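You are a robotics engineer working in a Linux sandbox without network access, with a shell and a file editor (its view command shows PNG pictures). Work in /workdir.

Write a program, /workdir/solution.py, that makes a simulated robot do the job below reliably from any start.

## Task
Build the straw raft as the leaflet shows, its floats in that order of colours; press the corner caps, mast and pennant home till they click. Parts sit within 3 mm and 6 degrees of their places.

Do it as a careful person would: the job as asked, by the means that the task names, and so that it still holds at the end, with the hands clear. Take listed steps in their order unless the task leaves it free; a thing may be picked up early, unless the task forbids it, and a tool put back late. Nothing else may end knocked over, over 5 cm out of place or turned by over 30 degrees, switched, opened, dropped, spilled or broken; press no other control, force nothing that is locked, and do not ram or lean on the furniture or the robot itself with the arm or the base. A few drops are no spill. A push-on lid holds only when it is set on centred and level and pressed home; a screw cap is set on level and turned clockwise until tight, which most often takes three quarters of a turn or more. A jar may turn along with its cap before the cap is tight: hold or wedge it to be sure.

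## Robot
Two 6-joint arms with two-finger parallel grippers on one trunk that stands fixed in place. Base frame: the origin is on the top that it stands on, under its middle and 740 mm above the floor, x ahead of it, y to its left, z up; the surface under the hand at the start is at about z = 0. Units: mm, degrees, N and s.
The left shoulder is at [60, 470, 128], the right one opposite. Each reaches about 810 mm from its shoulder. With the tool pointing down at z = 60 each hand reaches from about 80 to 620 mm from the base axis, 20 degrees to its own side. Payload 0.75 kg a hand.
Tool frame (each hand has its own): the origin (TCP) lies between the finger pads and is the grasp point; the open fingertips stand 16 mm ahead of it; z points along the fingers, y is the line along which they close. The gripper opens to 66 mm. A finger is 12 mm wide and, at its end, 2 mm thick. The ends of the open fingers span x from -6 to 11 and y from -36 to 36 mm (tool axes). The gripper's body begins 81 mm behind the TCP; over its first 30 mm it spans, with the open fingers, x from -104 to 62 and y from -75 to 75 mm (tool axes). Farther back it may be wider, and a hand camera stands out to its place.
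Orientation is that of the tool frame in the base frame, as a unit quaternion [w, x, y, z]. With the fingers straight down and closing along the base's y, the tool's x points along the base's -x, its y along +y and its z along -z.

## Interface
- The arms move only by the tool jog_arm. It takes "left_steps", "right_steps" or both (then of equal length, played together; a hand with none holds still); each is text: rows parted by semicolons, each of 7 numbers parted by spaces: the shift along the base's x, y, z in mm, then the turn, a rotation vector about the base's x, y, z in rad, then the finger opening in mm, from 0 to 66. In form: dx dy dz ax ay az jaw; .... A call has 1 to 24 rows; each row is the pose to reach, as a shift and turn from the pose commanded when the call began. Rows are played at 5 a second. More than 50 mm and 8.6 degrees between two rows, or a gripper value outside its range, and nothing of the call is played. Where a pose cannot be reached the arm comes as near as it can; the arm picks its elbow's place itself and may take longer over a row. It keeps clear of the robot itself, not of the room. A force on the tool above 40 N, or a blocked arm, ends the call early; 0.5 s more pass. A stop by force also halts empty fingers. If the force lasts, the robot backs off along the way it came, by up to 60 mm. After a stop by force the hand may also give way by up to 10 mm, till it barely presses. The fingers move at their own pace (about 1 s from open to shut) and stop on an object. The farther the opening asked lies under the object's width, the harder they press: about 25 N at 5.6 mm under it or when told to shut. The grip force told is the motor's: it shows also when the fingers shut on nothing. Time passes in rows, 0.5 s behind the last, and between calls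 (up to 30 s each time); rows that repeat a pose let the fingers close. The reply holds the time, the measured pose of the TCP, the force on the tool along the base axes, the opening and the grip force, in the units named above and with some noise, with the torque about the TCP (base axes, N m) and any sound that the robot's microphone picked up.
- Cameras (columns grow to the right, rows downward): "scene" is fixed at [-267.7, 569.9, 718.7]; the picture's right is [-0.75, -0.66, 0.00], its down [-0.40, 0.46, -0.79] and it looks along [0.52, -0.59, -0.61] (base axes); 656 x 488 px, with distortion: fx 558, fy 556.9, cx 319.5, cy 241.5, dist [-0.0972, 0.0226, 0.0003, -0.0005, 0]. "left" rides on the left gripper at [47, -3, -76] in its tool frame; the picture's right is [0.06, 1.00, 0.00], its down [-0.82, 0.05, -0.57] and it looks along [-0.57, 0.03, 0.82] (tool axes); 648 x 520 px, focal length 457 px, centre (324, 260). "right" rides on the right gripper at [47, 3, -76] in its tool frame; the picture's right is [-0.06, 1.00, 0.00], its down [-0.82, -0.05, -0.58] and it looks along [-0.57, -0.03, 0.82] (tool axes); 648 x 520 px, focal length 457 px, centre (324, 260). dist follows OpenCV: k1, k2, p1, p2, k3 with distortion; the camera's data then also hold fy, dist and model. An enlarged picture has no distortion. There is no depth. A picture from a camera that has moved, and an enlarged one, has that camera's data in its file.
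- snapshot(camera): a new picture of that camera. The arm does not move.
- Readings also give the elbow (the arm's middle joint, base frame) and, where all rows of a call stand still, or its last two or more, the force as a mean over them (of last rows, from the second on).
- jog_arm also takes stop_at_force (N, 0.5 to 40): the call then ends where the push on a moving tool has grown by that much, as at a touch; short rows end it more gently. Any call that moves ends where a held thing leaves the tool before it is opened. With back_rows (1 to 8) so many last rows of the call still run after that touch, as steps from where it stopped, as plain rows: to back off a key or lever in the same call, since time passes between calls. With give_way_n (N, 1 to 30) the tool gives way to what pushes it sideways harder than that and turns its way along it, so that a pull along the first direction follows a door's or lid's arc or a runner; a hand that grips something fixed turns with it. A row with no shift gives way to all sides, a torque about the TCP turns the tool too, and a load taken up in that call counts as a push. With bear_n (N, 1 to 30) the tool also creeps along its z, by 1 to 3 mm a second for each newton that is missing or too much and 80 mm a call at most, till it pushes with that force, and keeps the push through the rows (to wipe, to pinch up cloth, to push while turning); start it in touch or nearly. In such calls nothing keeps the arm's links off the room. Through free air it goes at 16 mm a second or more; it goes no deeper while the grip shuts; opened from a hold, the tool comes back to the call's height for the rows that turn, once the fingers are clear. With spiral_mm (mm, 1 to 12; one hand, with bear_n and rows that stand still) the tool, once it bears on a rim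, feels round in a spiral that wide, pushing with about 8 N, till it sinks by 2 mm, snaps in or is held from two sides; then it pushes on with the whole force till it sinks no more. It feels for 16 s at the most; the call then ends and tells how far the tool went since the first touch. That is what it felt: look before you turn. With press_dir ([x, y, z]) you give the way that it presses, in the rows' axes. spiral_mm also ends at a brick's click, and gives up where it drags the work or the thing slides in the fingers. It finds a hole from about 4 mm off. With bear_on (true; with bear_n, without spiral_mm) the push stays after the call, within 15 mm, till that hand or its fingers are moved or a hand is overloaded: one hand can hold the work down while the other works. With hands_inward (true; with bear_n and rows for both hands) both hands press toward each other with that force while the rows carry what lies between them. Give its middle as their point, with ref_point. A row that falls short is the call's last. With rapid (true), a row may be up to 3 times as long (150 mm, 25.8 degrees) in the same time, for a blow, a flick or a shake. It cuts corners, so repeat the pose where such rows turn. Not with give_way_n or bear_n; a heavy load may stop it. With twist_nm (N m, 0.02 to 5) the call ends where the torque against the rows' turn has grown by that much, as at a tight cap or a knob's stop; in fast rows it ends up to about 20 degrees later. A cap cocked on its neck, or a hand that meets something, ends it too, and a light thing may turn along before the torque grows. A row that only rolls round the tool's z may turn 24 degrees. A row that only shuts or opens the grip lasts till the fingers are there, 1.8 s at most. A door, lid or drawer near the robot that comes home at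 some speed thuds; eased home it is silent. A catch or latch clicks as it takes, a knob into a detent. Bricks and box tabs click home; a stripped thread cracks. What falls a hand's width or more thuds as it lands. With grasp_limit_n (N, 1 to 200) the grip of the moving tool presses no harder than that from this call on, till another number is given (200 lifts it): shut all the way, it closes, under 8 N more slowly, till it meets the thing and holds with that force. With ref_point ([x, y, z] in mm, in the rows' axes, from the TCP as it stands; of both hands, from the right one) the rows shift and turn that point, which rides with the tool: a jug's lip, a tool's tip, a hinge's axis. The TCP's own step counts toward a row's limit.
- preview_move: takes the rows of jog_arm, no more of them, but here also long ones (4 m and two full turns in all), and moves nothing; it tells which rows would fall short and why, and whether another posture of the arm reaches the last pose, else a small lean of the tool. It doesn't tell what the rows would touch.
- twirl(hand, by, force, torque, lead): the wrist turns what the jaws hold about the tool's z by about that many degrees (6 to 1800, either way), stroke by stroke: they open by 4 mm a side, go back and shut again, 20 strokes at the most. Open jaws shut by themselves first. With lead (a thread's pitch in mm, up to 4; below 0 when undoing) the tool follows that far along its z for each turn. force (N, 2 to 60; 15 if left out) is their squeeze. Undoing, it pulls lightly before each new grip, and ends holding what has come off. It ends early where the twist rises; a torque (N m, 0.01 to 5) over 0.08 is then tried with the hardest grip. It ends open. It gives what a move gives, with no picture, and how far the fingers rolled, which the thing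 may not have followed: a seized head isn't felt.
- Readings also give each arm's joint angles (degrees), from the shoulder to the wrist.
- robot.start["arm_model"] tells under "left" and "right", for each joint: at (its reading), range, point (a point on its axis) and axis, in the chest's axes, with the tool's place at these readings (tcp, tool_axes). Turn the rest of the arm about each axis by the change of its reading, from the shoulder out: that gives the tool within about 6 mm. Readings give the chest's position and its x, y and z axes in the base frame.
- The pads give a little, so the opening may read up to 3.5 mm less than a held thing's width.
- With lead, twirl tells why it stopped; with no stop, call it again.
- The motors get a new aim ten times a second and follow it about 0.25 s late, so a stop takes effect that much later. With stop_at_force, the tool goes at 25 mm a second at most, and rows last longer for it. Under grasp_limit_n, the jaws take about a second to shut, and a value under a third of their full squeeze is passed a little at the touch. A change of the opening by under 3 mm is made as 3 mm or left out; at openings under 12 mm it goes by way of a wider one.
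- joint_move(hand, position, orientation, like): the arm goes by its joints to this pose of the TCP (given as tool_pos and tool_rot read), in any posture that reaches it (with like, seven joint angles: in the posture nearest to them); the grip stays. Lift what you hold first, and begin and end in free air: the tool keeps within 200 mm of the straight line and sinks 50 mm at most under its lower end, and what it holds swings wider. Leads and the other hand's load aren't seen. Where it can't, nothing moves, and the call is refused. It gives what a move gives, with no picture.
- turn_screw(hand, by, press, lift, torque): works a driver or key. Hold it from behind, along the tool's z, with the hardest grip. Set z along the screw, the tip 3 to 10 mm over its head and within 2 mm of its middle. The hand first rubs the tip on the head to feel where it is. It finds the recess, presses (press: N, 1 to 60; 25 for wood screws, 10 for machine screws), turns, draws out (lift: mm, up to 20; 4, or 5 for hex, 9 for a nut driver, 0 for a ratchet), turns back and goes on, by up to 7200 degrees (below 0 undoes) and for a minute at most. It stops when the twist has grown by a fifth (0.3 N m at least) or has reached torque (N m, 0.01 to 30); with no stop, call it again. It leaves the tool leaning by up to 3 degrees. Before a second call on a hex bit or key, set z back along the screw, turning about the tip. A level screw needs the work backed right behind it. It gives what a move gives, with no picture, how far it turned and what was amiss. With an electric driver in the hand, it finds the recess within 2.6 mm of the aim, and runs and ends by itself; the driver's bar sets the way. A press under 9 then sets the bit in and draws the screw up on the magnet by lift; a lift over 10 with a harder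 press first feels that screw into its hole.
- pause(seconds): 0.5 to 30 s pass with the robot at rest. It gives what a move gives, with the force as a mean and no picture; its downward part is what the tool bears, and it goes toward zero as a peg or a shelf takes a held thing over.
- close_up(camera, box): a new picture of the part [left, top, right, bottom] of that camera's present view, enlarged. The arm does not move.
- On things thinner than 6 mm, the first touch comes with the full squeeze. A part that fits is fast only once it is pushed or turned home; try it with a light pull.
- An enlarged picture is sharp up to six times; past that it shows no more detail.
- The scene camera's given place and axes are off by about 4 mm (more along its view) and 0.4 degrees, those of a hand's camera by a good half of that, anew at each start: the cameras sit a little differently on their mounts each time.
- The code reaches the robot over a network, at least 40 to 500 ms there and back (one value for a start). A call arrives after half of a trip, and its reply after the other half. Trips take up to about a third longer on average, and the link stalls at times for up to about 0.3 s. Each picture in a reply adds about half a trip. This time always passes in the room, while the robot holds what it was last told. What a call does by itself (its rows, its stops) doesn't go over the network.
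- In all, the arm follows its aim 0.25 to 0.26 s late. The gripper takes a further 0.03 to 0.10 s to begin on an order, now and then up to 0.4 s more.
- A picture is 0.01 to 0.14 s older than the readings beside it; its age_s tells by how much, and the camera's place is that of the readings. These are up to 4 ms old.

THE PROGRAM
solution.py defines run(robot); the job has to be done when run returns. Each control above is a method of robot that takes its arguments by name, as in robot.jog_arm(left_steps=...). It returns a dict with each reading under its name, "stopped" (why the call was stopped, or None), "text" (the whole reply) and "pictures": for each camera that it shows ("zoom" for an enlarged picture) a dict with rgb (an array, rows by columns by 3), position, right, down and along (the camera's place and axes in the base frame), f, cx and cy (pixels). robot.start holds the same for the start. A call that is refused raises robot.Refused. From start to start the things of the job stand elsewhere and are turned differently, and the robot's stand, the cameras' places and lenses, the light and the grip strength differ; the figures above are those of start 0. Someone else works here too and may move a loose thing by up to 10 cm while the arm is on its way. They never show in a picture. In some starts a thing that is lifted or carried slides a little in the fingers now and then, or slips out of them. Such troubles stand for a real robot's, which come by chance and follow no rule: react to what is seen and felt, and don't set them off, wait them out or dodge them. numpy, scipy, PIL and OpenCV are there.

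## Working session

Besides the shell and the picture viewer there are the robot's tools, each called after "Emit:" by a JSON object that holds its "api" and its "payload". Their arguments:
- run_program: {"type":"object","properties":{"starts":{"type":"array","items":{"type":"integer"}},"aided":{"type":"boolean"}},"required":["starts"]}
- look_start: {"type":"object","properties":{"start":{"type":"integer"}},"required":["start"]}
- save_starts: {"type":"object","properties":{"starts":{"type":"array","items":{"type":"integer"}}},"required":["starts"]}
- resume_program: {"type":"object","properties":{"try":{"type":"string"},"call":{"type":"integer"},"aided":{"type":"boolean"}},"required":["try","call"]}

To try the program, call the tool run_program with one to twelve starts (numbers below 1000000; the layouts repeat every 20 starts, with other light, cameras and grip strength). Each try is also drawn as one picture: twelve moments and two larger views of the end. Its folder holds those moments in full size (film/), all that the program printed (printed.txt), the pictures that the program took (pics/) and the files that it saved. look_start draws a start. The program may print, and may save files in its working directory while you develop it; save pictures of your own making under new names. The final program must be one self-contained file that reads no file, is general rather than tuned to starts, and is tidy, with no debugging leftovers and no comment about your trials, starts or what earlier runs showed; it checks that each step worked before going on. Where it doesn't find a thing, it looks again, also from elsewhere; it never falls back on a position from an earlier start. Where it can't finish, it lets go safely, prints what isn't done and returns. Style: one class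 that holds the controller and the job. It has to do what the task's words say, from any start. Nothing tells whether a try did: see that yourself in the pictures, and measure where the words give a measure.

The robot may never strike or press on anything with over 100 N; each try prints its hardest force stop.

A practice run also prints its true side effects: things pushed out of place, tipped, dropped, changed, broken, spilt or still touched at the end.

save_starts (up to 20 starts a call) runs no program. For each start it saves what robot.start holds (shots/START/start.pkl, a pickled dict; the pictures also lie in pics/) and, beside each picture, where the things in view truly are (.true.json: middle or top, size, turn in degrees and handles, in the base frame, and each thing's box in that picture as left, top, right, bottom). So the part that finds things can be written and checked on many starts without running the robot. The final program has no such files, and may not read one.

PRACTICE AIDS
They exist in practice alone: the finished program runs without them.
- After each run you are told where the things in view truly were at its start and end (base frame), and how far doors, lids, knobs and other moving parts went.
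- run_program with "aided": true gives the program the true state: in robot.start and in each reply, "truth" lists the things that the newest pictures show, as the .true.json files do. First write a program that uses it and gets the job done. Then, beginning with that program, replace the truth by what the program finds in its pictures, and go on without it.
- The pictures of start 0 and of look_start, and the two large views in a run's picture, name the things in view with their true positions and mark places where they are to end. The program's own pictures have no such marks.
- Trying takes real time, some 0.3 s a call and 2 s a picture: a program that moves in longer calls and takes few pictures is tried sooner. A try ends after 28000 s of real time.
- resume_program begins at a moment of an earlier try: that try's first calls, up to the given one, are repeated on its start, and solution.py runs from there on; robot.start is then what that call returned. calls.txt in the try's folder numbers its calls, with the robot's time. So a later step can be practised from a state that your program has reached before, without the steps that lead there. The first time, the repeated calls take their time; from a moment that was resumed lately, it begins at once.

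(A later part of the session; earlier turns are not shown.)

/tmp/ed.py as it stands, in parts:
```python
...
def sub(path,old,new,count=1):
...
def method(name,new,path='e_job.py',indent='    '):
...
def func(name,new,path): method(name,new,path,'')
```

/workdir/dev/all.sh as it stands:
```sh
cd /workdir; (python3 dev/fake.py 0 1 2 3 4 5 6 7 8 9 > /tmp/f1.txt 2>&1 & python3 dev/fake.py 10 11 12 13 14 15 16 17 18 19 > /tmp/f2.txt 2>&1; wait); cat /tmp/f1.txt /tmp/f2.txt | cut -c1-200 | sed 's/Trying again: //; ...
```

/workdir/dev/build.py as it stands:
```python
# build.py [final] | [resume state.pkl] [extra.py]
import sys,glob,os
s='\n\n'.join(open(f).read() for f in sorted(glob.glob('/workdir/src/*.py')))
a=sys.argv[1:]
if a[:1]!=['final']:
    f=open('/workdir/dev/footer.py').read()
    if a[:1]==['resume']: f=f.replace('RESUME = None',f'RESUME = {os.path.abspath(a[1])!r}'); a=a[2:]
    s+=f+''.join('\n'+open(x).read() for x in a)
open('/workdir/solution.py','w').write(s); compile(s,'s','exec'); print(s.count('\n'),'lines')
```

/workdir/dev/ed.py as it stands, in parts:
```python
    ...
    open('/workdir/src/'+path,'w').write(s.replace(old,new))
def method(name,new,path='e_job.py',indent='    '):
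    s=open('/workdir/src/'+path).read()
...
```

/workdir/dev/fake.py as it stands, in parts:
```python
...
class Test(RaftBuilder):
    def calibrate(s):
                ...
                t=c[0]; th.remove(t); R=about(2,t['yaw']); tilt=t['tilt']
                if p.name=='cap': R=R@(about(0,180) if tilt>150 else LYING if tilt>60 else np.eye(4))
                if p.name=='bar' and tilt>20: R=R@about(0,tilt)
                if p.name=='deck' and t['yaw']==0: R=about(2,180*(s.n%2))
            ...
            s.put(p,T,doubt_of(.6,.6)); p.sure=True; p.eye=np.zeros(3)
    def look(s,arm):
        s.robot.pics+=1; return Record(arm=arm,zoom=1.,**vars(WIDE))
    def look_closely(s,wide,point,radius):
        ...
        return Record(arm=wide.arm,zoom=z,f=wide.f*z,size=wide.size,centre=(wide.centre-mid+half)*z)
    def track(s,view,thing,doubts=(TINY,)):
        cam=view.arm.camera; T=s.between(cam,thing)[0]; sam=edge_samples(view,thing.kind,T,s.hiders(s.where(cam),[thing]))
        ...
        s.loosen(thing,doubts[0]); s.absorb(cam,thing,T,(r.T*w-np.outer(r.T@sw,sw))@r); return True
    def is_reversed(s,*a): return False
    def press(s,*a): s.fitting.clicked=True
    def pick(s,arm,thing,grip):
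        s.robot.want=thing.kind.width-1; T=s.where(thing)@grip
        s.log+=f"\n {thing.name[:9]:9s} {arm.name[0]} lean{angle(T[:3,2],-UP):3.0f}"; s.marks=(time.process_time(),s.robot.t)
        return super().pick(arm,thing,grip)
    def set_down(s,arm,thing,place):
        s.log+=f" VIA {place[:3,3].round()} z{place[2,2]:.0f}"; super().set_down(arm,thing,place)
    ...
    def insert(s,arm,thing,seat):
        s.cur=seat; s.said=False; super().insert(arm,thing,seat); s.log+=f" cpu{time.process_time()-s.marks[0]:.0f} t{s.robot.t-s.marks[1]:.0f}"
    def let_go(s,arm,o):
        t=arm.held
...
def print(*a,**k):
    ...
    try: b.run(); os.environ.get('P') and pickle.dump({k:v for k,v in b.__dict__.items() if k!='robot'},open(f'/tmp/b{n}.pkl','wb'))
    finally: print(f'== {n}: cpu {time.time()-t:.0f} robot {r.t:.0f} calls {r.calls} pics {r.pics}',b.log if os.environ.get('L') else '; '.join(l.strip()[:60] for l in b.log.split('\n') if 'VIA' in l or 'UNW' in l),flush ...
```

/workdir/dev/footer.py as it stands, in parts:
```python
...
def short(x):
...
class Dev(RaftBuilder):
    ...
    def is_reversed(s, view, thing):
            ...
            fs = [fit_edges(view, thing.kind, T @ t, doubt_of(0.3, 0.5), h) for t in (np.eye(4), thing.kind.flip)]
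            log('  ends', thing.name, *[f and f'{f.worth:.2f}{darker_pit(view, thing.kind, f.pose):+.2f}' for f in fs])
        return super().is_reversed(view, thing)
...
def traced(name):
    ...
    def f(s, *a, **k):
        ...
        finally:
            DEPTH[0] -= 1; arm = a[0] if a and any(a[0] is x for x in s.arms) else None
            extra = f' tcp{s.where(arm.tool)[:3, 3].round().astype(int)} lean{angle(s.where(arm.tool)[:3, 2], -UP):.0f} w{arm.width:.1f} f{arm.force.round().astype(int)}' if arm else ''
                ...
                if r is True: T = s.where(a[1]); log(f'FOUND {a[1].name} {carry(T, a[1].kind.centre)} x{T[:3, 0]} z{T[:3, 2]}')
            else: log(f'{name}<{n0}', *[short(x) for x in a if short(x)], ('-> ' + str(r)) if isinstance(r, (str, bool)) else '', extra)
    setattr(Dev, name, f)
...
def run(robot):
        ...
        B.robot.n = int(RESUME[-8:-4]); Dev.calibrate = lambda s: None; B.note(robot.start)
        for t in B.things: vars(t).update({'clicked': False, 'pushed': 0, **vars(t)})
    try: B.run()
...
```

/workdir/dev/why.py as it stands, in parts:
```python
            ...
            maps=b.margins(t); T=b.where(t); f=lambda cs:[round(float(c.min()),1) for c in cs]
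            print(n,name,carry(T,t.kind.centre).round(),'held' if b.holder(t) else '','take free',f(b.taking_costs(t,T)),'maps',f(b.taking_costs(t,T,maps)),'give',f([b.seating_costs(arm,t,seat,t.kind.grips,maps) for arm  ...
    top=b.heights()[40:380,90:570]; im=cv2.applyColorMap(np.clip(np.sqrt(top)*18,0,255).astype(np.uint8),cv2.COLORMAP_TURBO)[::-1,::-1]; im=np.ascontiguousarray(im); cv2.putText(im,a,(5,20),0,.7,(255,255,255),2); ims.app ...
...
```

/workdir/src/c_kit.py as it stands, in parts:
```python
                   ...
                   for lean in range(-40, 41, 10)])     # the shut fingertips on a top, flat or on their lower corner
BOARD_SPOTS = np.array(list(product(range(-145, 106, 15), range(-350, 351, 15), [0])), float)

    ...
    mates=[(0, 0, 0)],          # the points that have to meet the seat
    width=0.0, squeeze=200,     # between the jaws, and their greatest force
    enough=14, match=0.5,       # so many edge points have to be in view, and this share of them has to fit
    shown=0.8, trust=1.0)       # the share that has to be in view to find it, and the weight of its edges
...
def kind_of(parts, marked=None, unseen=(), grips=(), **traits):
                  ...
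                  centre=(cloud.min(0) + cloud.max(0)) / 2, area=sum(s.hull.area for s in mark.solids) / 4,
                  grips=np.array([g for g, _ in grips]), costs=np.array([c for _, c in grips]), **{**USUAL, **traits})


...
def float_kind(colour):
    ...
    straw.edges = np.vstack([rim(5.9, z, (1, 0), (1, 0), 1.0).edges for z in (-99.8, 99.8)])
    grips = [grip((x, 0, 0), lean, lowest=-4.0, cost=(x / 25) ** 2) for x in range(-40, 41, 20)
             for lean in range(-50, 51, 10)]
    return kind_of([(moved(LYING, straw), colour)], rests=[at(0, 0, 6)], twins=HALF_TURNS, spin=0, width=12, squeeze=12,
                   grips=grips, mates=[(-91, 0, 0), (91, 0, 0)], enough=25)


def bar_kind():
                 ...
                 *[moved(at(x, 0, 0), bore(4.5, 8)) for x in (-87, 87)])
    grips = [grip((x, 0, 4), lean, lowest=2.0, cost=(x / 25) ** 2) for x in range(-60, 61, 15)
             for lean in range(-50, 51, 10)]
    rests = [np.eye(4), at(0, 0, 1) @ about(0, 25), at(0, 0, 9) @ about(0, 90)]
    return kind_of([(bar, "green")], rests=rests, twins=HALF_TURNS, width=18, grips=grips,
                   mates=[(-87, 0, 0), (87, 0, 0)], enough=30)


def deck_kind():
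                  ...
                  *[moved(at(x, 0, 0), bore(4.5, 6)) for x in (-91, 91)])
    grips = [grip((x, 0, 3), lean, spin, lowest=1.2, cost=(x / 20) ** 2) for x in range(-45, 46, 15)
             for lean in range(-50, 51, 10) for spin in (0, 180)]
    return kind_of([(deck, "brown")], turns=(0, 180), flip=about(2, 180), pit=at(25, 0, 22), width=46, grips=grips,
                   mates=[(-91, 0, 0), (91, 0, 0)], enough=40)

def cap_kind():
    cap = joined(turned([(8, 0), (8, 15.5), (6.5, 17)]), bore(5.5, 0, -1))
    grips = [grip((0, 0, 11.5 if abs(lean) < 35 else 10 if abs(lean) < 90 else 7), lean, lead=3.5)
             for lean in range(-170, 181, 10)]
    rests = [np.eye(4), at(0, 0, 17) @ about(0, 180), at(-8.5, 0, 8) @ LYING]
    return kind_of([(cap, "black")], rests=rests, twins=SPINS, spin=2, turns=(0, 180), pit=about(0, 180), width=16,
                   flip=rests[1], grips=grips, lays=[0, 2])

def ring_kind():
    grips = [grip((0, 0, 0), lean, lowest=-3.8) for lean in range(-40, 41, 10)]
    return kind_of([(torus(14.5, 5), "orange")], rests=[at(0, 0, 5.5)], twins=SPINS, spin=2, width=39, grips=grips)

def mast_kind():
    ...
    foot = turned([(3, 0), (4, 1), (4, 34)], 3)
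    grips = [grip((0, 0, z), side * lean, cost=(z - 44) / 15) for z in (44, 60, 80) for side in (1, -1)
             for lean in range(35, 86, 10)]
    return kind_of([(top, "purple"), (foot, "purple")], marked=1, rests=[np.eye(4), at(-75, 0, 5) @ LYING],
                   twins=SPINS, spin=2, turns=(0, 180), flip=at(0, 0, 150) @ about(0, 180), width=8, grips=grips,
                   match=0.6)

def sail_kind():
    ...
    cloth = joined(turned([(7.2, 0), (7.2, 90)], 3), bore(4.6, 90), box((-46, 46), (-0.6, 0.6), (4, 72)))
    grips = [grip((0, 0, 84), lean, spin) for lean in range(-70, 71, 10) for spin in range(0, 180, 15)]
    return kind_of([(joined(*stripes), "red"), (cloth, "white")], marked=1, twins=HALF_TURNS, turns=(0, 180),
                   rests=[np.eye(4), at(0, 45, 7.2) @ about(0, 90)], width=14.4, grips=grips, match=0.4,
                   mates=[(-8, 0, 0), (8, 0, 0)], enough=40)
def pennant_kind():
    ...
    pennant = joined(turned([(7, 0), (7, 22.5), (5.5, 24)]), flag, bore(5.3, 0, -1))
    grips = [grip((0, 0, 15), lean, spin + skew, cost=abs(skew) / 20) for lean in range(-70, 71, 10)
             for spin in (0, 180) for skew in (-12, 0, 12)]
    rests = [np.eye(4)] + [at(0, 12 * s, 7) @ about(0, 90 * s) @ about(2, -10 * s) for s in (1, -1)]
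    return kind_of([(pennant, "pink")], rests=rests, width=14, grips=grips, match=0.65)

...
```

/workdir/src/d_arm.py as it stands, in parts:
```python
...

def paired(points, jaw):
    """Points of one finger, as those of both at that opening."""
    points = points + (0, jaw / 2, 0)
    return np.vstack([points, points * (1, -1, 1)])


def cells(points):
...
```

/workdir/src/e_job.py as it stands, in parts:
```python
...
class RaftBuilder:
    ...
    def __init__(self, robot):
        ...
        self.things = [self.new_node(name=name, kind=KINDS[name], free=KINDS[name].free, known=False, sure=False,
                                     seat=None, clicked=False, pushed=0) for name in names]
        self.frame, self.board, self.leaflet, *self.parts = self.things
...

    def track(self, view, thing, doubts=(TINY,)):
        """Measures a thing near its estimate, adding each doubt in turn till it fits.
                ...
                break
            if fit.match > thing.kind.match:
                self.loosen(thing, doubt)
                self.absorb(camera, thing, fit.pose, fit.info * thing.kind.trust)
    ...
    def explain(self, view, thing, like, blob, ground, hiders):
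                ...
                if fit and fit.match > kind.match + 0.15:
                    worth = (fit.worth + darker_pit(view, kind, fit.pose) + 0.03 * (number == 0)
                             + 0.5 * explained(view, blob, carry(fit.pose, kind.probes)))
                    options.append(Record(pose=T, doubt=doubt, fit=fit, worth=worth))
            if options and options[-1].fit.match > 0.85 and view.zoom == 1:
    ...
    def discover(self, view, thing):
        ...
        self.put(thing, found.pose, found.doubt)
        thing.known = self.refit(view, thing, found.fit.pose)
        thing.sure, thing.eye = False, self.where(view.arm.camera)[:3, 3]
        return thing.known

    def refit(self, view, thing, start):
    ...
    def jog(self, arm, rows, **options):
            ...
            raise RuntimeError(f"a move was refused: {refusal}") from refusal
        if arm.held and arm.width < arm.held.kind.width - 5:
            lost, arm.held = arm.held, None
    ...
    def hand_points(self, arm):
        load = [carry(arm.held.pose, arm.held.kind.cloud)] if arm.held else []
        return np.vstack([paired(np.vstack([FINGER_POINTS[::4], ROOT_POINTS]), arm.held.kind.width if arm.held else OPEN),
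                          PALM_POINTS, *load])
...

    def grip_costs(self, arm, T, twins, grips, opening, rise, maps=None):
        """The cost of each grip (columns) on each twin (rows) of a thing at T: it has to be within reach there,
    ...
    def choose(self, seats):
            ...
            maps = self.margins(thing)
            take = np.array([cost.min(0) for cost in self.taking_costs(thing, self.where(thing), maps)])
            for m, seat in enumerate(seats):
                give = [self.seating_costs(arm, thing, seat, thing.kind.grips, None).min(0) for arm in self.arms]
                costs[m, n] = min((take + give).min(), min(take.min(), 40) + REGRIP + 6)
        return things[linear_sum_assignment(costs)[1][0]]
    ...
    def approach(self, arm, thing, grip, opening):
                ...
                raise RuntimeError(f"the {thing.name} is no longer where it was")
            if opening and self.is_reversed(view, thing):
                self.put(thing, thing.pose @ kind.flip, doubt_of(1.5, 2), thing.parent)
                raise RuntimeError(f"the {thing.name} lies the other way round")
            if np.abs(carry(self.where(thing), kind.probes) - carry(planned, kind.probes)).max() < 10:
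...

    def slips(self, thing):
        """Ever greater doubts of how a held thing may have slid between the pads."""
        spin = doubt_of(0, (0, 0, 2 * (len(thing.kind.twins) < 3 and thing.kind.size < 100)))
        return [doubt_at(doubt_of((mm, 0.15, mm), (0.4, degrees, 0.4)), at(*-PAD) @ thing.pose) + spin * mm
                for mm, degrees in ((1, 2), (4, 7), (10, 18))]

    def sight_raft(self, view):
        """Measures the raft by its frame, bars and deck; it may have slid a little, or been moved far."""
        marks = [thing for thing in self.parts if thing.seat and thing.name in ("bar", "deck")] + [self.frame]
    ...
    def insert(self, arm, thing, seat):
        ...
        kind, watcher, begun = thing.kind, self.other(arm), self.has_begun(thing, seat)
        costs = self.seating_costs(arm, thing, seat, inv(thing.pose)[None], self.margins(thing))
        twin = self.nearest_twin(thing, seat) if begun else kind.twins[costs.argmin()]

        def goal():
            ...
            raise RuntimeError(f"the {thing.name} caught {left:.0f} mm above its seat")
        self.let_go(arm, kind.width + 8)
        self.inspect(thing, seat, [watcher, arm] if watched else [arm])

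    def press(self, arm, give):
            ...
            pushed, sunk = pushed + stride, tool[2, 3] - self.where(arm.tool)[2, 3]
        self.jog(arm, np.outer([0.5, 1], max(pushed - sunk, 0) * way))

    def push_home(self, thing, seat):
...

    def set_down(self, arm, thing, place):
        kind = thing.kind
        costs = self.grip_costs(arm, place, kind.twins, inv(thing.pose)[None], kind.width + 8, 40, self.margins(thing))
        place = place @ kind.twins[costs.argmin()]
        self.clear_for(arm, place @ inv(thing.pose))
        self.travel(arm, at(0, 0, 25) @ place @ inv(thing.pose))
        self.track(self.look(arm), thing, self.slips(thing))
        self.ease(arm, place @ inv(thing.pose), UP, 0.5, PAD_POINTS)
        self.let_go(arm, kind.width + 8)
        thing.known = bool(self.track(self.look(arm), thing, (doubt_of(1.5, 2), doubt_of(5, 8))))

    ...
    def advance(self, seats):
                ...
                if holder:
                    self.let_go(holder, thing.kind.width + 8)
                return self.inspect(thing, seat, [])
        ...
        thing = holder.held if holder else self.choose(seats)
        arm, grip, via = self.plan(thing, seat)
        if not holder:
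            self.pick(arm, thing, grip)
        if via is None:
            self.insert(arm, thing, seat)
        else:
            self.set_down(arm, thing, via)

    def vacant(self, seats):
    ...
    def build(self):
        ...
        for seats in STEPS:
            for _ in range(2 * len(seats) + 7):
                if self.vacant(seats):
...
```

```bash
cd /workdir && sed -i "s/R=R@(about(0,180) if tilt>150 else LYING if tilt>60 else np.eye(4))/R=R@(about(0,180) if tilt>150 else about(2,90)@LYING if tilt>60 else np.eye(4))/; s/if p.name=='bar' and tilt>20: R=R@about(0,tilt)/if p.name=='bar': R=R@about(2,90)@about(0,tilt*(tilt>20))/" dev/fake.py && cat >> dev/st.py <<'E'
def zoomview(b,run,n):
    m=n
    while rec(run,m)[0]!='snapshot': m-=1
    wide=view(b,run,m); name,k,r=rec(run,n); p=r['pictures']['zoom']; l,t,rr,bb=k['box']
    rgb=cv2.GaussianBlur(cv2.imdecode(p['rgb'],1).astype(np.float32),(0,0),1.0); gain=np.median(rgb,axis=(0,1))/np.maximum(np.median(wide.rgb[t:bb,l:rr],axis=(0,1)),1)
    return Record(arm=wide.arm,rgb=rgb,size=np.array(rgb.shape[1::-1]),f=p['f'],wood=wide.wood*gain,centre=np.array([p['cx'],p['cy']])-.5,zoom=p['f']/wide.f)
def first_state(run): return state(run,int(sorted(glob.glob(rdir(run)+'/s0*.pkl'))[0][-8:-4]))
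E
cat > /tmp/t.py <<'E'
exec(open('/workdir/dev/st.py').read())
run='019_start30'; ims=[]
for n in (5,13):
    b=first_state(run); t=thing(b,'cap',2); t.known=False; v=zoomview(b,run,n)
    _f=fit_edges; fits=[]
    def fit_edges(*a,**k):
        f=_f(*a,**k); fits.append(f); return f
    o=b.find(v,t); fit_edges=_f; cam=b.where(v.arm.camera)
    for f in fits:
        T=cam@f.pose; print(n,carry(T,t.kind.centre),T[:3,2],f'm{f.match:.2f} w{f.worth:.2f} pit{darker_pit(v,t.kind,f.pose):+.2f}',len(f.share))
        c=project(v,carry(f.pose,t.kind.centre)); ims.append(cv2.getRectSubPix(draw(v,f),(200,200),tuple(map(float,c)))[::-1,::-1])
    print('->',o and o.pose[:3,2])
grid(ims,6,sc=1.2)
E
python3 /tmp/t.py
```

```text
5 [506.86  36.54   8.51] [-0.01 -0.    1.  ] m1.00 w0.42 pit+0.00 77
5 [506.83  36.55   8.54] [-0.01 -0.    1.  ] m0.98 w0.43 pit+0.00 77
5 [505.57  36.95   8.32] [ 0.  0. -1.] m1.00 w0.34 pit-0.20 85
5 [505.6   36.93   8.32] [ 0.  0. -1.] m0.95 w0.32 pit-0.20 87
5 [506.04  36.78   7.81] [-0.95  0.3  -0.01] m0.88 w0.34 pit+0.00 75
5 [507.37  36.28   7.89] [ 0.96 -0.29  0.01] m0.88 w0.36 pit+0.20 78
-> [ 0.94 -0.35  0.  ]
13 [505.49  36.57   8.07] [-0. -0.  1.] m0.81 w0.43 pit+0.00 70
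13 [505.47  36.56   8.07] [-0. -0.  1.] m0.84 w0.44 pit+0.00 70
13 [509.59  38.41   8.28] [ 0.  0. -1.] m0.61 w0.24 pit-0.14 90
13 [509.55  38.38   8.27] [ 0.  0. -1.] m0.57 w0.25 pit-0.14 88
13 [510.74  38.93   7.85] [-0.91 -0.41  0.  ] m0.69 w0.31 pit+0.00 81
13 [508.29  37.81   7.56] [ 0.91  0.41 -0.01] m0.74 w0.31 pit+0.20 77
-> [0.9  0.44 0.  ]
```

View /workdir/dev/o.png

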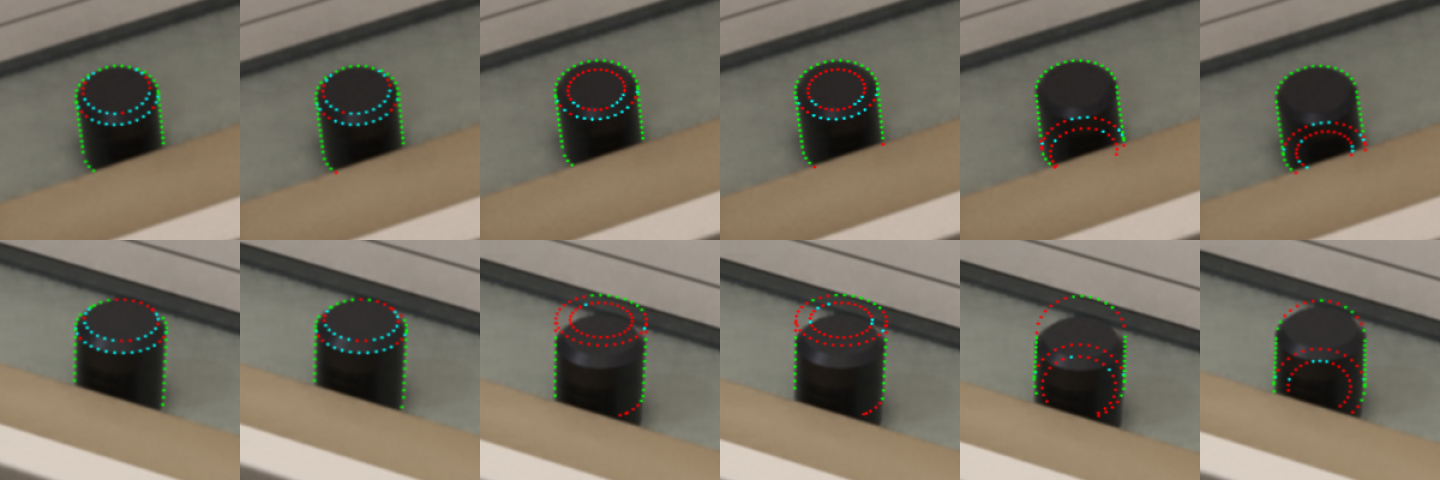

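```bash
cd /workdir && cat > /tmp/e.py <<'E'
exec(open('/workdir/dev/ed.py').read())
K='c_kit.py'; J='e_job.py'; A='d_arm.py'
sub(K,'''BOARD_SPOTS =''','''# Ways to get at a grip in a tight place: the jaws less far open, or askew, so that they turn the part as they shut.
KNACKS = [Record(skew=at(*PAD) @ about(0, tilt) @ about(2, twist) @ at(*-PAD), gap=gap + abs(tilt) / 8,
                 cost=cost + (abs(tilt) + abs(twist)) / 4)
          for gap, cost, tilt, twist in [(12, 0, 0, 0), *product([7.5], [2], (0, -8, 8, -16, 16), (0, -7, 7))]]
BOARD_SPOTS =''')
sub(K,'''    width=0.0, squeeze=200,     # between the jaws, and their greatest force
''','''    squeeze=200,                # the jaws' greatest force
    aside=10,                   # the angle between two views of it that make its place sure
''')
func('grip','''
def grip(width, point, lean, spin=0, roll=0, lead=4.0, lowest=None, cost=0.0):
    """The tool's pose in a thing's frame, the width between the jaws, and a cost. It comes from the thing's top,
    leaning about the line of its jaws; the fingertips end a lead past the point, or their lowest corner that high."""
    tool = at(*point) @ about(0, roll) @ about(2, spin) @ about(1, 180 + lean) @ at(-PAD_MIDDLE, 0, lead - FINGERTIP)
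    if lowest is not None:
        tool[2, 3] += lowest - carry(tool, [(PAD_MIDDLE + x, 0, FINGERTIP) for x in (-5, 5)])[:, 2].min()
    return tool, width, cost
''',K)
sub(K,'''                  grips=np.array([g for g, _ in grips]), costs=np.array([c for _, c in grips]), **{**USUAL, **traits})''',
'''                  **dict(zip(("grips", "widths", "costs"), map(np.array, zip(*grips)))), **{**USUAL, **traits})''')
sub(K,'grip((x, 0, 0), lean, lowest=-4.0','grip(12, (x, 0, 0), lean, lowest=-4.0')
sub(K,'spin=0, width=12, squeeze=12,','spin=0, squeeze=12,')
sub(K,'''    grips = [grip((x, 0, 4), lean, lowest=2.0, cost=(x / 25) ** 2) for x in range(-60, 61, 15)
             for lean in range(-50, 51, 10)]
''','''    grips = [grip(18, (x, 0, 4), lean, lowest=2.0, cost=(x / 25) ** 2) for x in range(-60, 61, 15)
             for lean in range(-50, 51, 10)]
    grips += [grip(8, (0, 0, 14), lean, spin, lowest=10, cost=4) for spin in range(0, 180, 15)
              for lean in range(-60, 61, 15)]
''')
sub(K,'''twins=HALF_TURNS, width=18, grips=grips,
                   mates=[(-87, 0, 0), (87, 0, 0)], enough=30)''','''twins=HALF_TURNS, grips=grips, mates=[(-87, 0, 0), (87, 0, 0)],
                   enough=30)''')
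sub(K,'''    grips = [grip((x, 0, 3), lean, spin, lowest=1.2, cost=(x / 20) ** 2) for x in range(-45, 46, 15)
             for lean in range(-50, 51, 10) for spin in (0, 180)]
''','''    grips = [grip(46, (x, 0, 3), lean, spin, lowest=1.2, cost=(x / 20) ** 2) for x in range(-45, 46, 15)
             for lean in range(-50, 51, 10) for spin in (0, 180)]
    grips += [grip(16.3, (x, 0, 14), lean, spin, lowest=9, cost=abs(x) / 12) for x in (25, -45)
              for spin in range(0, 360, 15) for lean in range(-45, 46, 15)]
''')
sub(K,'pit=at(25, 0, 22), width=46, grips','pit=at(25, 0, 22), grips')
sub(K,'''    grips = [grip((0, 0, 11.5 if abs(lean) < 35 else 10 if abs(lean) < 90 else 7), lean, lead=3.5)
             for lean in range(-170, 181, 10)]
''','''    grips = [grip(16, (0, 0, 11.5 if abs(lean) < 35 else 10 if abs(lean) < 90 else 7), lean, lead=3.5)
             for lean in range(-170, 181, 10)]
    grips += [grip(17, (0, 0, 8.5), 0, roll=roll, lead=5, cost=3) for roll in (90, -90)]
''')
sub(K,'''pit=about(0, 180), width=16,
                   flip=rests[1], grips=grips, lays=[0, 2])''','''pit=about(0, 180),
                   flip=rests[1], grips=grips, lays=[0, 2], aside=28)''')
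sub(K,'grip((0, 0, 0), lean, lowest=-3.8)','grip(39, (0, 0, 0), lean, lowest=-3.8)')
sub(K,'spin=2, width=39, grips','spin=2, grips')
sub(K,'grip((0, 0, z), side','grip(8, (0, 0, z), side')
sub(K,'''about(0, 180), width=8, grips=grips,
                   match=0.6)''','''about(0, 180), grips=grips,
                   match=0.6, lays=[1])''')
sub(K,'grip((0, 0, 84), lean','grip(14.4, (0, 0, 84), lean')
sub(K,' width=14.4, grips',' grips')
sub(K,'grip((0, 0, 15), lean','grip(14, (0, 0, 15), lean')
sub(K,'rests=rests, width=14, grips','rests=rests, grips')
func('paired','''
def paired(points, jaw):
    """Points of one finger, as those of both at that opening, or at each of many."""
    points = points + np.multiply.outer(jaw, [(0, 0.5, 0)])
    return np.concatenate([points, points * (1, -1, 1)], axis=-2)
''',A)
sub(J,'seat=None, clicked=False, pushed=0) for name in names]','seat=None, width=0.0, tries=0, clicked=False, pushed=0) for name in names]')
method('is_reversed','''
    def swap_ends(self, view, thing):
        """Swaps a thing's ends in the estimate if the picture fits it better so. True if it did."""
        kind, camera = thing.kind, view.arm.camera
        if kind.flip is None:
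            return False
        T, hiders = self.between(camera, thing)[0], self.hiders(self.where(camera), [thing])
        fits = [fit_edges(view, kind, T @ turn, doubt_of(0.3, 0.5), hiders) for turn in (np.eye(4), kind.flip)]
        now, swapped = (fit.worth + darker_pit(view, kind, fit.pose, hiders) if fit else 0 for fit in fits)
        if swapped > now + 0.02:
            self.put(thing, thing.pose @ kind.flip, doubt_at(self.doubt_between(None, thing), kind.flip) + doubt_of(1, 1))
        return swapped > now + 0.02
''')
func('darker_pit','''
def darker_pit(view, kind, T, hiders):
    """Above 0 if the thing's hole looks dark where this pose puts it, below 0 if it doesn't."""
    if kind.pit is None or angle(-(T @ kind.pit)[:3, 3], (T @ kind.pit)[:3, 2]) > 72:
        return 0.0
    rings = [carry(T @ kind.pit, spokes(16) * radius) for radius in (3.0, 6.8)]
    if hidden(hiders, rings[1]).mean() > 0.2:
        return 0.0
    hole, face = (np.percentile(read(view.rgb, project(view, ring)).sum(1), rank) for ring, rank in zip(rings, (30, 50)))
    return float(np.clip(0.72 - hole / face, -0.2, 0.2))
''','b_vision.py')
sub(J,'''                    worth = (fit.worth + darker_pit(view, kind, fit.pose) + 0.03 * (number == 0)
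                             + 0.5 * explained(view, blob, carry(fit.pose, kind.probes)))
''','''                    worth = fit.worth + 0.5 * explained(view, blob, carry(fit.pose, kind.probes)) + 0.03 * (number == 0)
''')
sub(J,'''        thing.known = self.refit(view, thing, found.fit.pose)
''','''        thing.known = self.refit(view, thing, found.fit.pose)
        if thing.known:
            self.swap_ends(view, thing)
''')
method('scan','''
    def confirm(self, view, thing):
        """Measures a loose part. It is lost if it doesn't show, and sure once it shows from a second side."""
        middle = carry(self.where(thing), thing.kind.centre)
        second = not thing.sure and angle(self.where(view.arm.camera)[:3, 3] - middle, thing.eye - middle) > thing.kind.aside
        seen = self.track(view, thing, (TINY, doubt_of(3, 4)))
        if seen and second and thing.name == "cap":
            view = self.look_closely(view, middle, 22)
            seen = self.track(view, thing, (doubt_of(0.7, 1),), match=0.7)
        if seen and second:
            thing.sure = not self.swap_ends(view, thing)
        thing.known = seen is not False

    def scan(self, view):
        """Measures all that the picture shows, and finds what is missing."""
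        for thing in self.things:
            if thing.known and (thing.seat or thing not in self.parts):
                self.track(view, thing)
            elif thing.known and not self.holder(thing):
                self.confirm(view, thing)
        absent = set()
        for thing in self.parts:
            if not thing.known and thing.name not in absent and not self.discover(view, thing):
                absent.add(thing.name)
''')
sub(J,'def track(self, view, thing, doubts=(TINY,)):','def track(self, view, thing, doubts=(TINY,), match=None):')
sub(J,'''            if fit.match > thing.kind.match:
                self.loosen''','''            if fit.match > (match or thing.kind.match):
                self.loosen''')
sub(J,'arm.width < arm.held.kind.width - 5','arm.width < arm.held.width - 5')
sub(J,'arm.held.kind.width if arm.held else OPEN','arm.held.width if arm.held else OPEN')
method('grip_costs','''
    def grip_costs(self, arm, T, twins, grips, openings, rise, maps=None):
        """The cost of each grip (columns) on each twin (rows) of a thing at T: it has to be within reach there,
        lifted by the rise and backed off, and, if maps are given, clear of everything with the jaws that far open."""
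        tools = T @ twins[:, None] @ grips
        lean = np.degrees(np.arccos(np.clip(-tools[..., 2, 2], -1, 1)))
        cost = (lean / 35) ** 2 + (tools[..., 2, 1] / 0.15) ** 2 + np.where(lean > 75, np.inf, 0)
        poses = (tools, at(0, 0, rise) @ tools, tools @ at(0, 0, -BACK_OFF))
        postures = np.array([self.posture(arm, poses) for poses in poses])
        cost = cost + strain(postures).mean(0) + np.where(np.ptp(postures, axis=0).max(-1) > 70, np.inf, 0)
        cost[cost > 30] = np.inf
        if maps:
            reached = np.isfinite(cost)
            tools, openings = tools[reached], np.broadcast_to(openings, cost.shape)[reached]
            near, backed = paired(FINGER_POINTS, openings), tools @ at(0, 0, -BACK_OFF)
            fingers = np.hstack([carry(tools, np.hstack([near, near[:, ::2] - UP * 18, near[:, ::2] - UP * 36])),
                                 carry(backed, paired(FINGER_POINTS[::3], OPEN))])
            body = np.hstack([carry(tools, paired(ROOT_POINTS, openings)), carry(backed, paired(ROOT_POINTS, OPEN)),
                              carry(tools, PALM_POINTS), carry(backed, PALM_POINTS)])
            clear = [(headroom(fine, fingers) > 0.3) & (headroom(rough, body) > 0) for fine, rough in maps]
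            cost[reached] += np.select(clear, (0, 1.5, 14), np.inf)
        return cost
''')
method('taking_costs','''
    def taking_costs(self, thing, T, maps=None, knacks=KNACKS[:1]):
        """The cost of taking a thing that lies at T, by arm, knack, twin and grip."""
        kind = thing.kind
        return np.array([[self.grip_costs(arm, T, kind.twins, kind.grips @ knack.skew, kind.widths + knack.gap, 40, maps)
                          + kind.costs + knack.cost for knack in knacks] for arm in self.arms])
''')
method('seating_costs','''
    def leaving_costs(self, thing, T, rise, maps=None, as_held=True):
        """The cost of leaving a thing at T, by arm, twin and grip; a held thing has but the one grip."""
        kind, held = thing.kind, as_held and self.holder(thing)
        grips, widths = (inv(thing.pose)[None], thing.width) if held else (kind.grips, kind.widths)
        return np.array([self.grip_costs(arm, at(0, 0, 2) @ T, kind.twins, grips, widths + 8, rise, maps)
                         for arm in self.arms])

    def seating_costs(self, thing, seat, maps=None, as_held=True):
        return self.leaving_costs(thing, self.seat_pose(seat), seat.entry + HOVER, maps, as_held)

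    def best_twin(self, arm, thing, T, rise):
        """Of the like turns of a held thing at T, the one that suits the arm best."""
        clear, reached = (self.leaving_costs(thing, T, rise, maps)[self.arms.index(arm)]
                          for maps in (self.margins(thing), None))
        return thing.kind.twins[np.minimum(clear, reached + 50).argmin()]
''')
method('plan','''
    def plan(self, thing, seat, direct=True):
        """The next move of a thing: the arm, the grip (a tool pose in the thing's frame) with its width and knack,
        and where to put it down if it is not to go straight to its seat."""
        kind, maps, holder = thing.kind, self.margins(thing), self.holder(thing)
        give = self.seating_costs(thing, seat, maps).min(1) + (0 if direct else np.inf)
        if holder:
            takes = np.reshape([0 if arm is holder else np.inf for arm in self.arms], (2, 1, 1, 1))
        else:
            takes = self.taking_costs(thing, self.where(thing), maps)
            if (takes.min((1, 2)) + give).min() > REGRIP:
                takes = self.taking_costs(thing, self.where(thing), maps, KNACKS)
        take = takes.min((1, 2))
        best, via = take + give, None
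        if best.min() > REGRIP + 3:
            last = self.seating_costs(thing, seat, maps, as_held=False).min(1)

            def by_way_of(place, maps=None):
                again = self.taking_costs(thing, place, maps).min((1, 2)) + last
                return take + self.leaving_costs(thing, place, 40, maps).min(1) + min(again.min(), 60) + REGRIP

            for place in sorted(self.resting_places(thing), key=lambda place: by_way_of(place).min())[:8]:
                cost = by_way_of(place, maps)
                if cost.min() < best.min():
                    best, via = cost, place
        if not np.isfinite(best.min()):
            thing.known = bool(holder)
            raise RuntimeError(f"no grip takes the {thing.name} to its place")
        side, number = np.unravel_index(best.argmin(), best.shape)
        knack, twin = np.unravel_index(takes[side, ..., number].argmin(), takes.shape[1:3])
        return Record(arm=self.arms[side], grip=kind.twins[twin] @ kind.grips[number], width=kind.widths[number],
                      knack=KNACKS[knack], via=via)
''')
sub(J,'''            take = np.array([cost.min(0) for cost in self.taking_costs(thing, self.where(thing), maps)])
            for m, seat in enumerate(seats):
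                give = [self.seating_costs(arm, thing, seat, thing.kind.grips, None).min(0) for arm in self.arms]
''','''            take = self.taking_costs(thing, self.where(thing), maps).min((1, 2))
            for m, seat in enumerate(seats):
                give = self.seating_costs(thing, seat).min(1)
''')
sub(J,'''            if opening and self.is_reversed(view, thing):
                self.put(thing, thing.pose @ kind.flip, doubt_of(1.5, 2), thing.parent)
''','''            if opening and self.swap_ends(view, thing):
''')
method('pick','''
    def pick(self, thing, move):
        arm, skew, opening = move.arm, move.knack.skew, move.width + move.knack.gap
        if self.approach(arm, thing, move.grip @ skew, opening):
            self.set_jaw(arm, 0, 4, grasp_limit_n=thing.kind.squeeze)
        if not -4.5 < arm.width - move.width < 2.5:
            self.let_go(arm, opening)
            self.loosen(thing, doubt_of(3, 4))
            raise RuntimeError(f"the {thing.name} was not gripped")
        arm.held, thing.width, thing.tries = thing, move.width, 0
        self.attach(thing, arm.tool)
        self.loosen(thing, doubt_of(0.4, 1 + angle(skew[:3, 1], (0, 1, 0)) / 3))
        thing.pose = skew @ thing.pose
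        thing.pose[1, 3] -= carry(thing.pose, carry(move.grip, PAD))[1]
        self.shift(arm, UP * 40)
''')
method('let_go','''
    def let_go(self, arm, opening=None):
        """Opens the fingers a little and draws the hand back along them."""
        if arm.held:
            self.attach(arm.held, None)
            opening, arm.held = arm.held.width + 8, None
        self.set_jaw(arm, opening)
        self.shift(arm, -BACK_OFF * self.where(arm.tool)[:3, 2], spacing=20)
        self.set_jaw(arm, OPEN, 3)
''')
method('slips','''
    def slips(self, thing):
        """Ever greater doubts of how a held thing may have slid between the pads; a round post may also spin."""
        by_post = thing.kind.spin is None and thing.width < 17
        spin = doubt_at(doubt_of(0, (0, 0, 2 * by_post)), at(*-carry(inv(thing.pose), PAD)))
        return [doubt_at(doubt_of((mm, 0.15, mm), (0.4, degrees, 0.4)), at(*-PAD) @ thing.pose) + spin * mm
                for mm, degrees in ((1, 2), (4, 7), (10, 18))]
''')
sub(J,'''        costs = self.seating_costs(arm, thing, seat, inv(thing.pose)[None], self.margins(thing))
        twin = self.nearest_twin(thing, seat) if begun else kind.twins[costs.argmin()]
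''','''        twin = self.nearest_twin(thing, seat) if begun else self.best_twin(arm, thing, self.seat_pose(seat),
                                                                           seat.entry + HOVER)
        thing.tries += 1
''')
sub(J,'''        self.let_go(arm, kind.width + 8)
        self.inspect(thing, seat, [watcher''','''        self.let_go(arm)
        self.inspect(thing, seat, [watcher''')
sub(J,'''        self.jog(arm, np.outer([0.5, 1], max(pushed - sunk, 0) * way))
''','''        while arm.force[2] > 4.5 and pushed > sunk + 3 and tool[2, 3] - self.where(arm.tool)[2, 3] > sunk - 0.8:
            self.jog(arm, [4 * way])
            pushed -= 4
''')
method('set_down','''
    def set_down(self, arm, thing, place):
        place = place @ self.best_twin(arm, thing, place, 40)
        self.clear_for(arm, place @ inv(thing.pose))
        self.travel(arm, at(0, 0, 25) @ place @ inv(thing.pose))
        self.track(self.look(arm), thing, self.slips(thing))
        self.ease(arm, place @ inv(thing.pose), UP, 0.5, PAD_POINTS)
        self.let_go(arm)
        thing.known = bool(self.track(self.look(arm), thing, (doubt_of(1.5, 2), doubt_of(5, 8))))
''')
sub(J,'self.let_go(holder, thing.kind.width + 8)','self.let_go(holder)')
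sub(J,'''        arm, grip, via = self.plan(thing, seat)
        if not holder:
            self.pick(arm, thing, grip)
        if via is None:
            self.insert(arm, thing, seat)
        else:
            self.set_down(arm, thing, via)
''','''        move = self.plan(thing, seat, direct=not holder or thing.tries < 3)
        if not holder:
            self.pick(thing, move)
        if move.via is None:
            self.insert(move.arm, thing, seat)
        else:
            self.set_down(move.arm, thing, move.via)
''')
sub(J,'range(2 * len(seats) + 7)','range(3 * len(seats) + 9)')
method('run','''
    def clear_away(self, arm):
        """Puts down what a hand still holds, and takes it out of the way."""
        if arm.held:
            seat = next(seat for seats in STEPS for seat in seats if seat.name == arm.held.name)
            self.set_down(arm, arm.held, self.plan(arm.held, seat, direct=False).via)
        self.park(arm)

    def run(self):
        try:
            self.build()
        except RuntimeError as trouble:
            print(f"Stopped: {trouble}.")
        for arm in sorted(self.arms, key=lambda arm: not arm.held):
            try:
                self.clear_away(arm)
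            except RuntimeError as trouble:
                print(f"Not cleared away: {trouble}.")
        missing = [seat.name for seats in STEPS for seat in self.vacant(seats)]
        print("Not done: " + ", ".join(missing) + "." if missing else "The raft is built.")
''')
s=open('/workdir/dev/fake.py').read()
s=s.replace('def is_reversed','def swap_ends').replace('''    def pick(s,arm,thing,grip):
        s.robot.want=thing.kind.width-1; T=s.where(thing)@grip
''','''    def pick(s,thing,move):
        s.robot.want=move.width-1; T=s.where(thing)@move.grip; arm=move.arm
''').replace('''        return super().pick(arm,thing,grip)''','''        if move.knack is not KNACKS[0] or move.width!=thing.kind.widths[0]: s.log+=f" ODD w{move.width} k{[k is move.knack for k in KNACKS].index(True)}"
        return super().pick(thing,move)''').replace('def let_go(s,arm,o):','def let_go(s,arm,o=None):').replace("if 'VIA' in l or","if 'VIA' in l or 'ODD' in l or").replace('l.strip()[:60]',"l.strip().split(' ->')[0]").replace("def track(s,view,thing,doubts=(TINY,)):","def track(s,view,thing,doubts=(TINY,),match=None):")
s=s.replace("    def look(s,arm):","    def search(s,w):\n        for t in w: t.known=True\n    def look(s,arm):")
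open('/workdir/dev/fake.py','w').write(s)
s=open('/workdir/dev/footer.py').read()
s=s.replace('is_reversed','swap_ends').replace('darker_pit(view, thing.kind, f.pose)','darker_pit(view, thing.kind, f.pose, h)')
s=s.replace("arm = a[0] if a and any(a[0] is x for x in s.arms) else None","arm = a[1].arm if name == 'pick' else a[0] if a and any(a[0] is x for x in s.arms) else None")
s=s.replace("*[short(x) for x in a if short(x)],","*([arm.name, a[0].name, f'k{[k is a[1].knack for k in KNACKS].index(True)}'] if name == 'pick' else [short(x) for x in a[:2] if short(x)]),")
s=s.replace("{'clicked': False, 'pushed': 0,","{'clicked': False, 'pushed': 0, 'tries': 0, 'width': 0,")
open('/workdir/dev/footer.py','w').write(s)
s=open('/workdir/dev/why.py').read()
s=s.replace("f([b.seating_costs(arm,t,seat,t.kind.grips,maps) for arm in b.arms])","f(b.seating_costs(t,seat,maps)),'knacks',f(b.taking_costs(t,T,maps,KNACKS))")
open('/workdir/dev/why.py','w').write(s)
E
python3 /tmp/e.py && grep -n "kind.width\b" src/*.py; P=1 bash dev/all.sh
```

```text
== 0: cpu 17 robot 831 calls 663 pics 102 bar r lean 30 ODD w8 k0; cap l lean 30 ODD w16 k2; deck r lean 15 ODD w16.3 k0
== 1: cpu 17 robot 852 calls 666 pics 102 
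== 2: cpu 24 robot 907 calls 705 pics 105 cap l lean 50 VIA [125. 218. 8.] z0; cap l lean 25 ODD w16 k3; deck r lean 30 ODD w16.3 k0
== 3: cpu 17 robot 824 calls 655 pics 102 bar r lean 30 ODD w8 k0; deck r lean 15 ODD w16.3 k0
== 4: cpu 17 robot 834 calls 670 pics 102 bar r lean 30 ODD w8 k0; deck r lean 15 ODD w16.3 k0
== 5: cpu 22 robot 858 calls 692 pics 105 bar l lean 30 ODD w8 k0; cap r lean 50 VIA [ 172. -191. 17.] z0; deck r lean 0 ODD w16.3 k0
== 6: cpu 20 robot 840 calls 658 pics 102 cap l lean 50 ODD w16 k7; deck r lean 0 ODD w16.3 k0
== 7: cpu 18 robot 841 calls 674 pics 102 bar r lean 30 ODD w8 k0; deck r lean 15 ODD w16.3 k0
== 8: cpu 18 robot 855 calls 682 pics 102 bar r lean 30 ODD w8 k0
== 9: cpu 18 robot 850 calls 667 pics 102 bar r lean 30 ODD w8 k0; deck r lean 15 ODD w16.3 k0
== 10: cpu 17 robot 847 calls 676 pics 102 bar r lean 30 ODD w8 k0; cap l lean 20 ODD w16 k2
== 11: cpu 20 robot 868 calls 684 pics 102 deck r lean 30 ODD w16.3 k0
== 12: cpu 18 robot 852 calls 681 pics 102 bar r lean 30 ODD w8 k0; deck r lean 15 ODD w16.3 k0
== 13: cpu 21 robot 844 calls 667 pics 102 cap l lean 30 ODD w16 k7; deck r lean 30 ODD w16.3 k0
== 14: cpu 18 robot 817 calls 657 pics 102 bar l lean 30 ODD w8 k0
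== 15: cpu 18 robot 840 calls 668 pics 102 bar r lean 30 ODD w8 k0; deck r lean 15 ODD w16.3 k0
== 16: cpu 18 robot 821 calls 659 pics 102 deck r lean 0 ODD w16.3 k0
== 17: cpu 17 robot 817 calls 658 pics 102 bar l lean 30 ODD w8 k0; deck r lean 15 ODD w16.3 k0
== 18: cpu 17 robot 862 calls 686 pics 102 deck r lean 30 ODD w16.3 k0
== 19: cpu 19 robot 848 calls 665 pics 102 bar r lean 16 ODD w8 k0
```

```bash
cd /workdir && python3 dev/build.py && cat > dev/s.sh <<'E'
# s.sh RUN: one line per trouble, and the worst figures
for r in /workdir/runs/$1*; do echo "== $(basename $r)"; grep -a "SAID\|!!" $r/log.txt | grep -v "heard: snap" | sed 's/  */ /g; s/SAID //; s/Trying again: //' | cut -c1-150 | head -${N:-14}; grep -a "misfit" $r/log.txt | sed 's/  */ /g' | awk '{printf "%s; ", substr($0, index($0,"misfit")+7)}' | sed 's/ float//g; s/yellow/y/g; s/blue/b/g; s/red/r/g'; echo; done
E
```

```text
1920 lines
```

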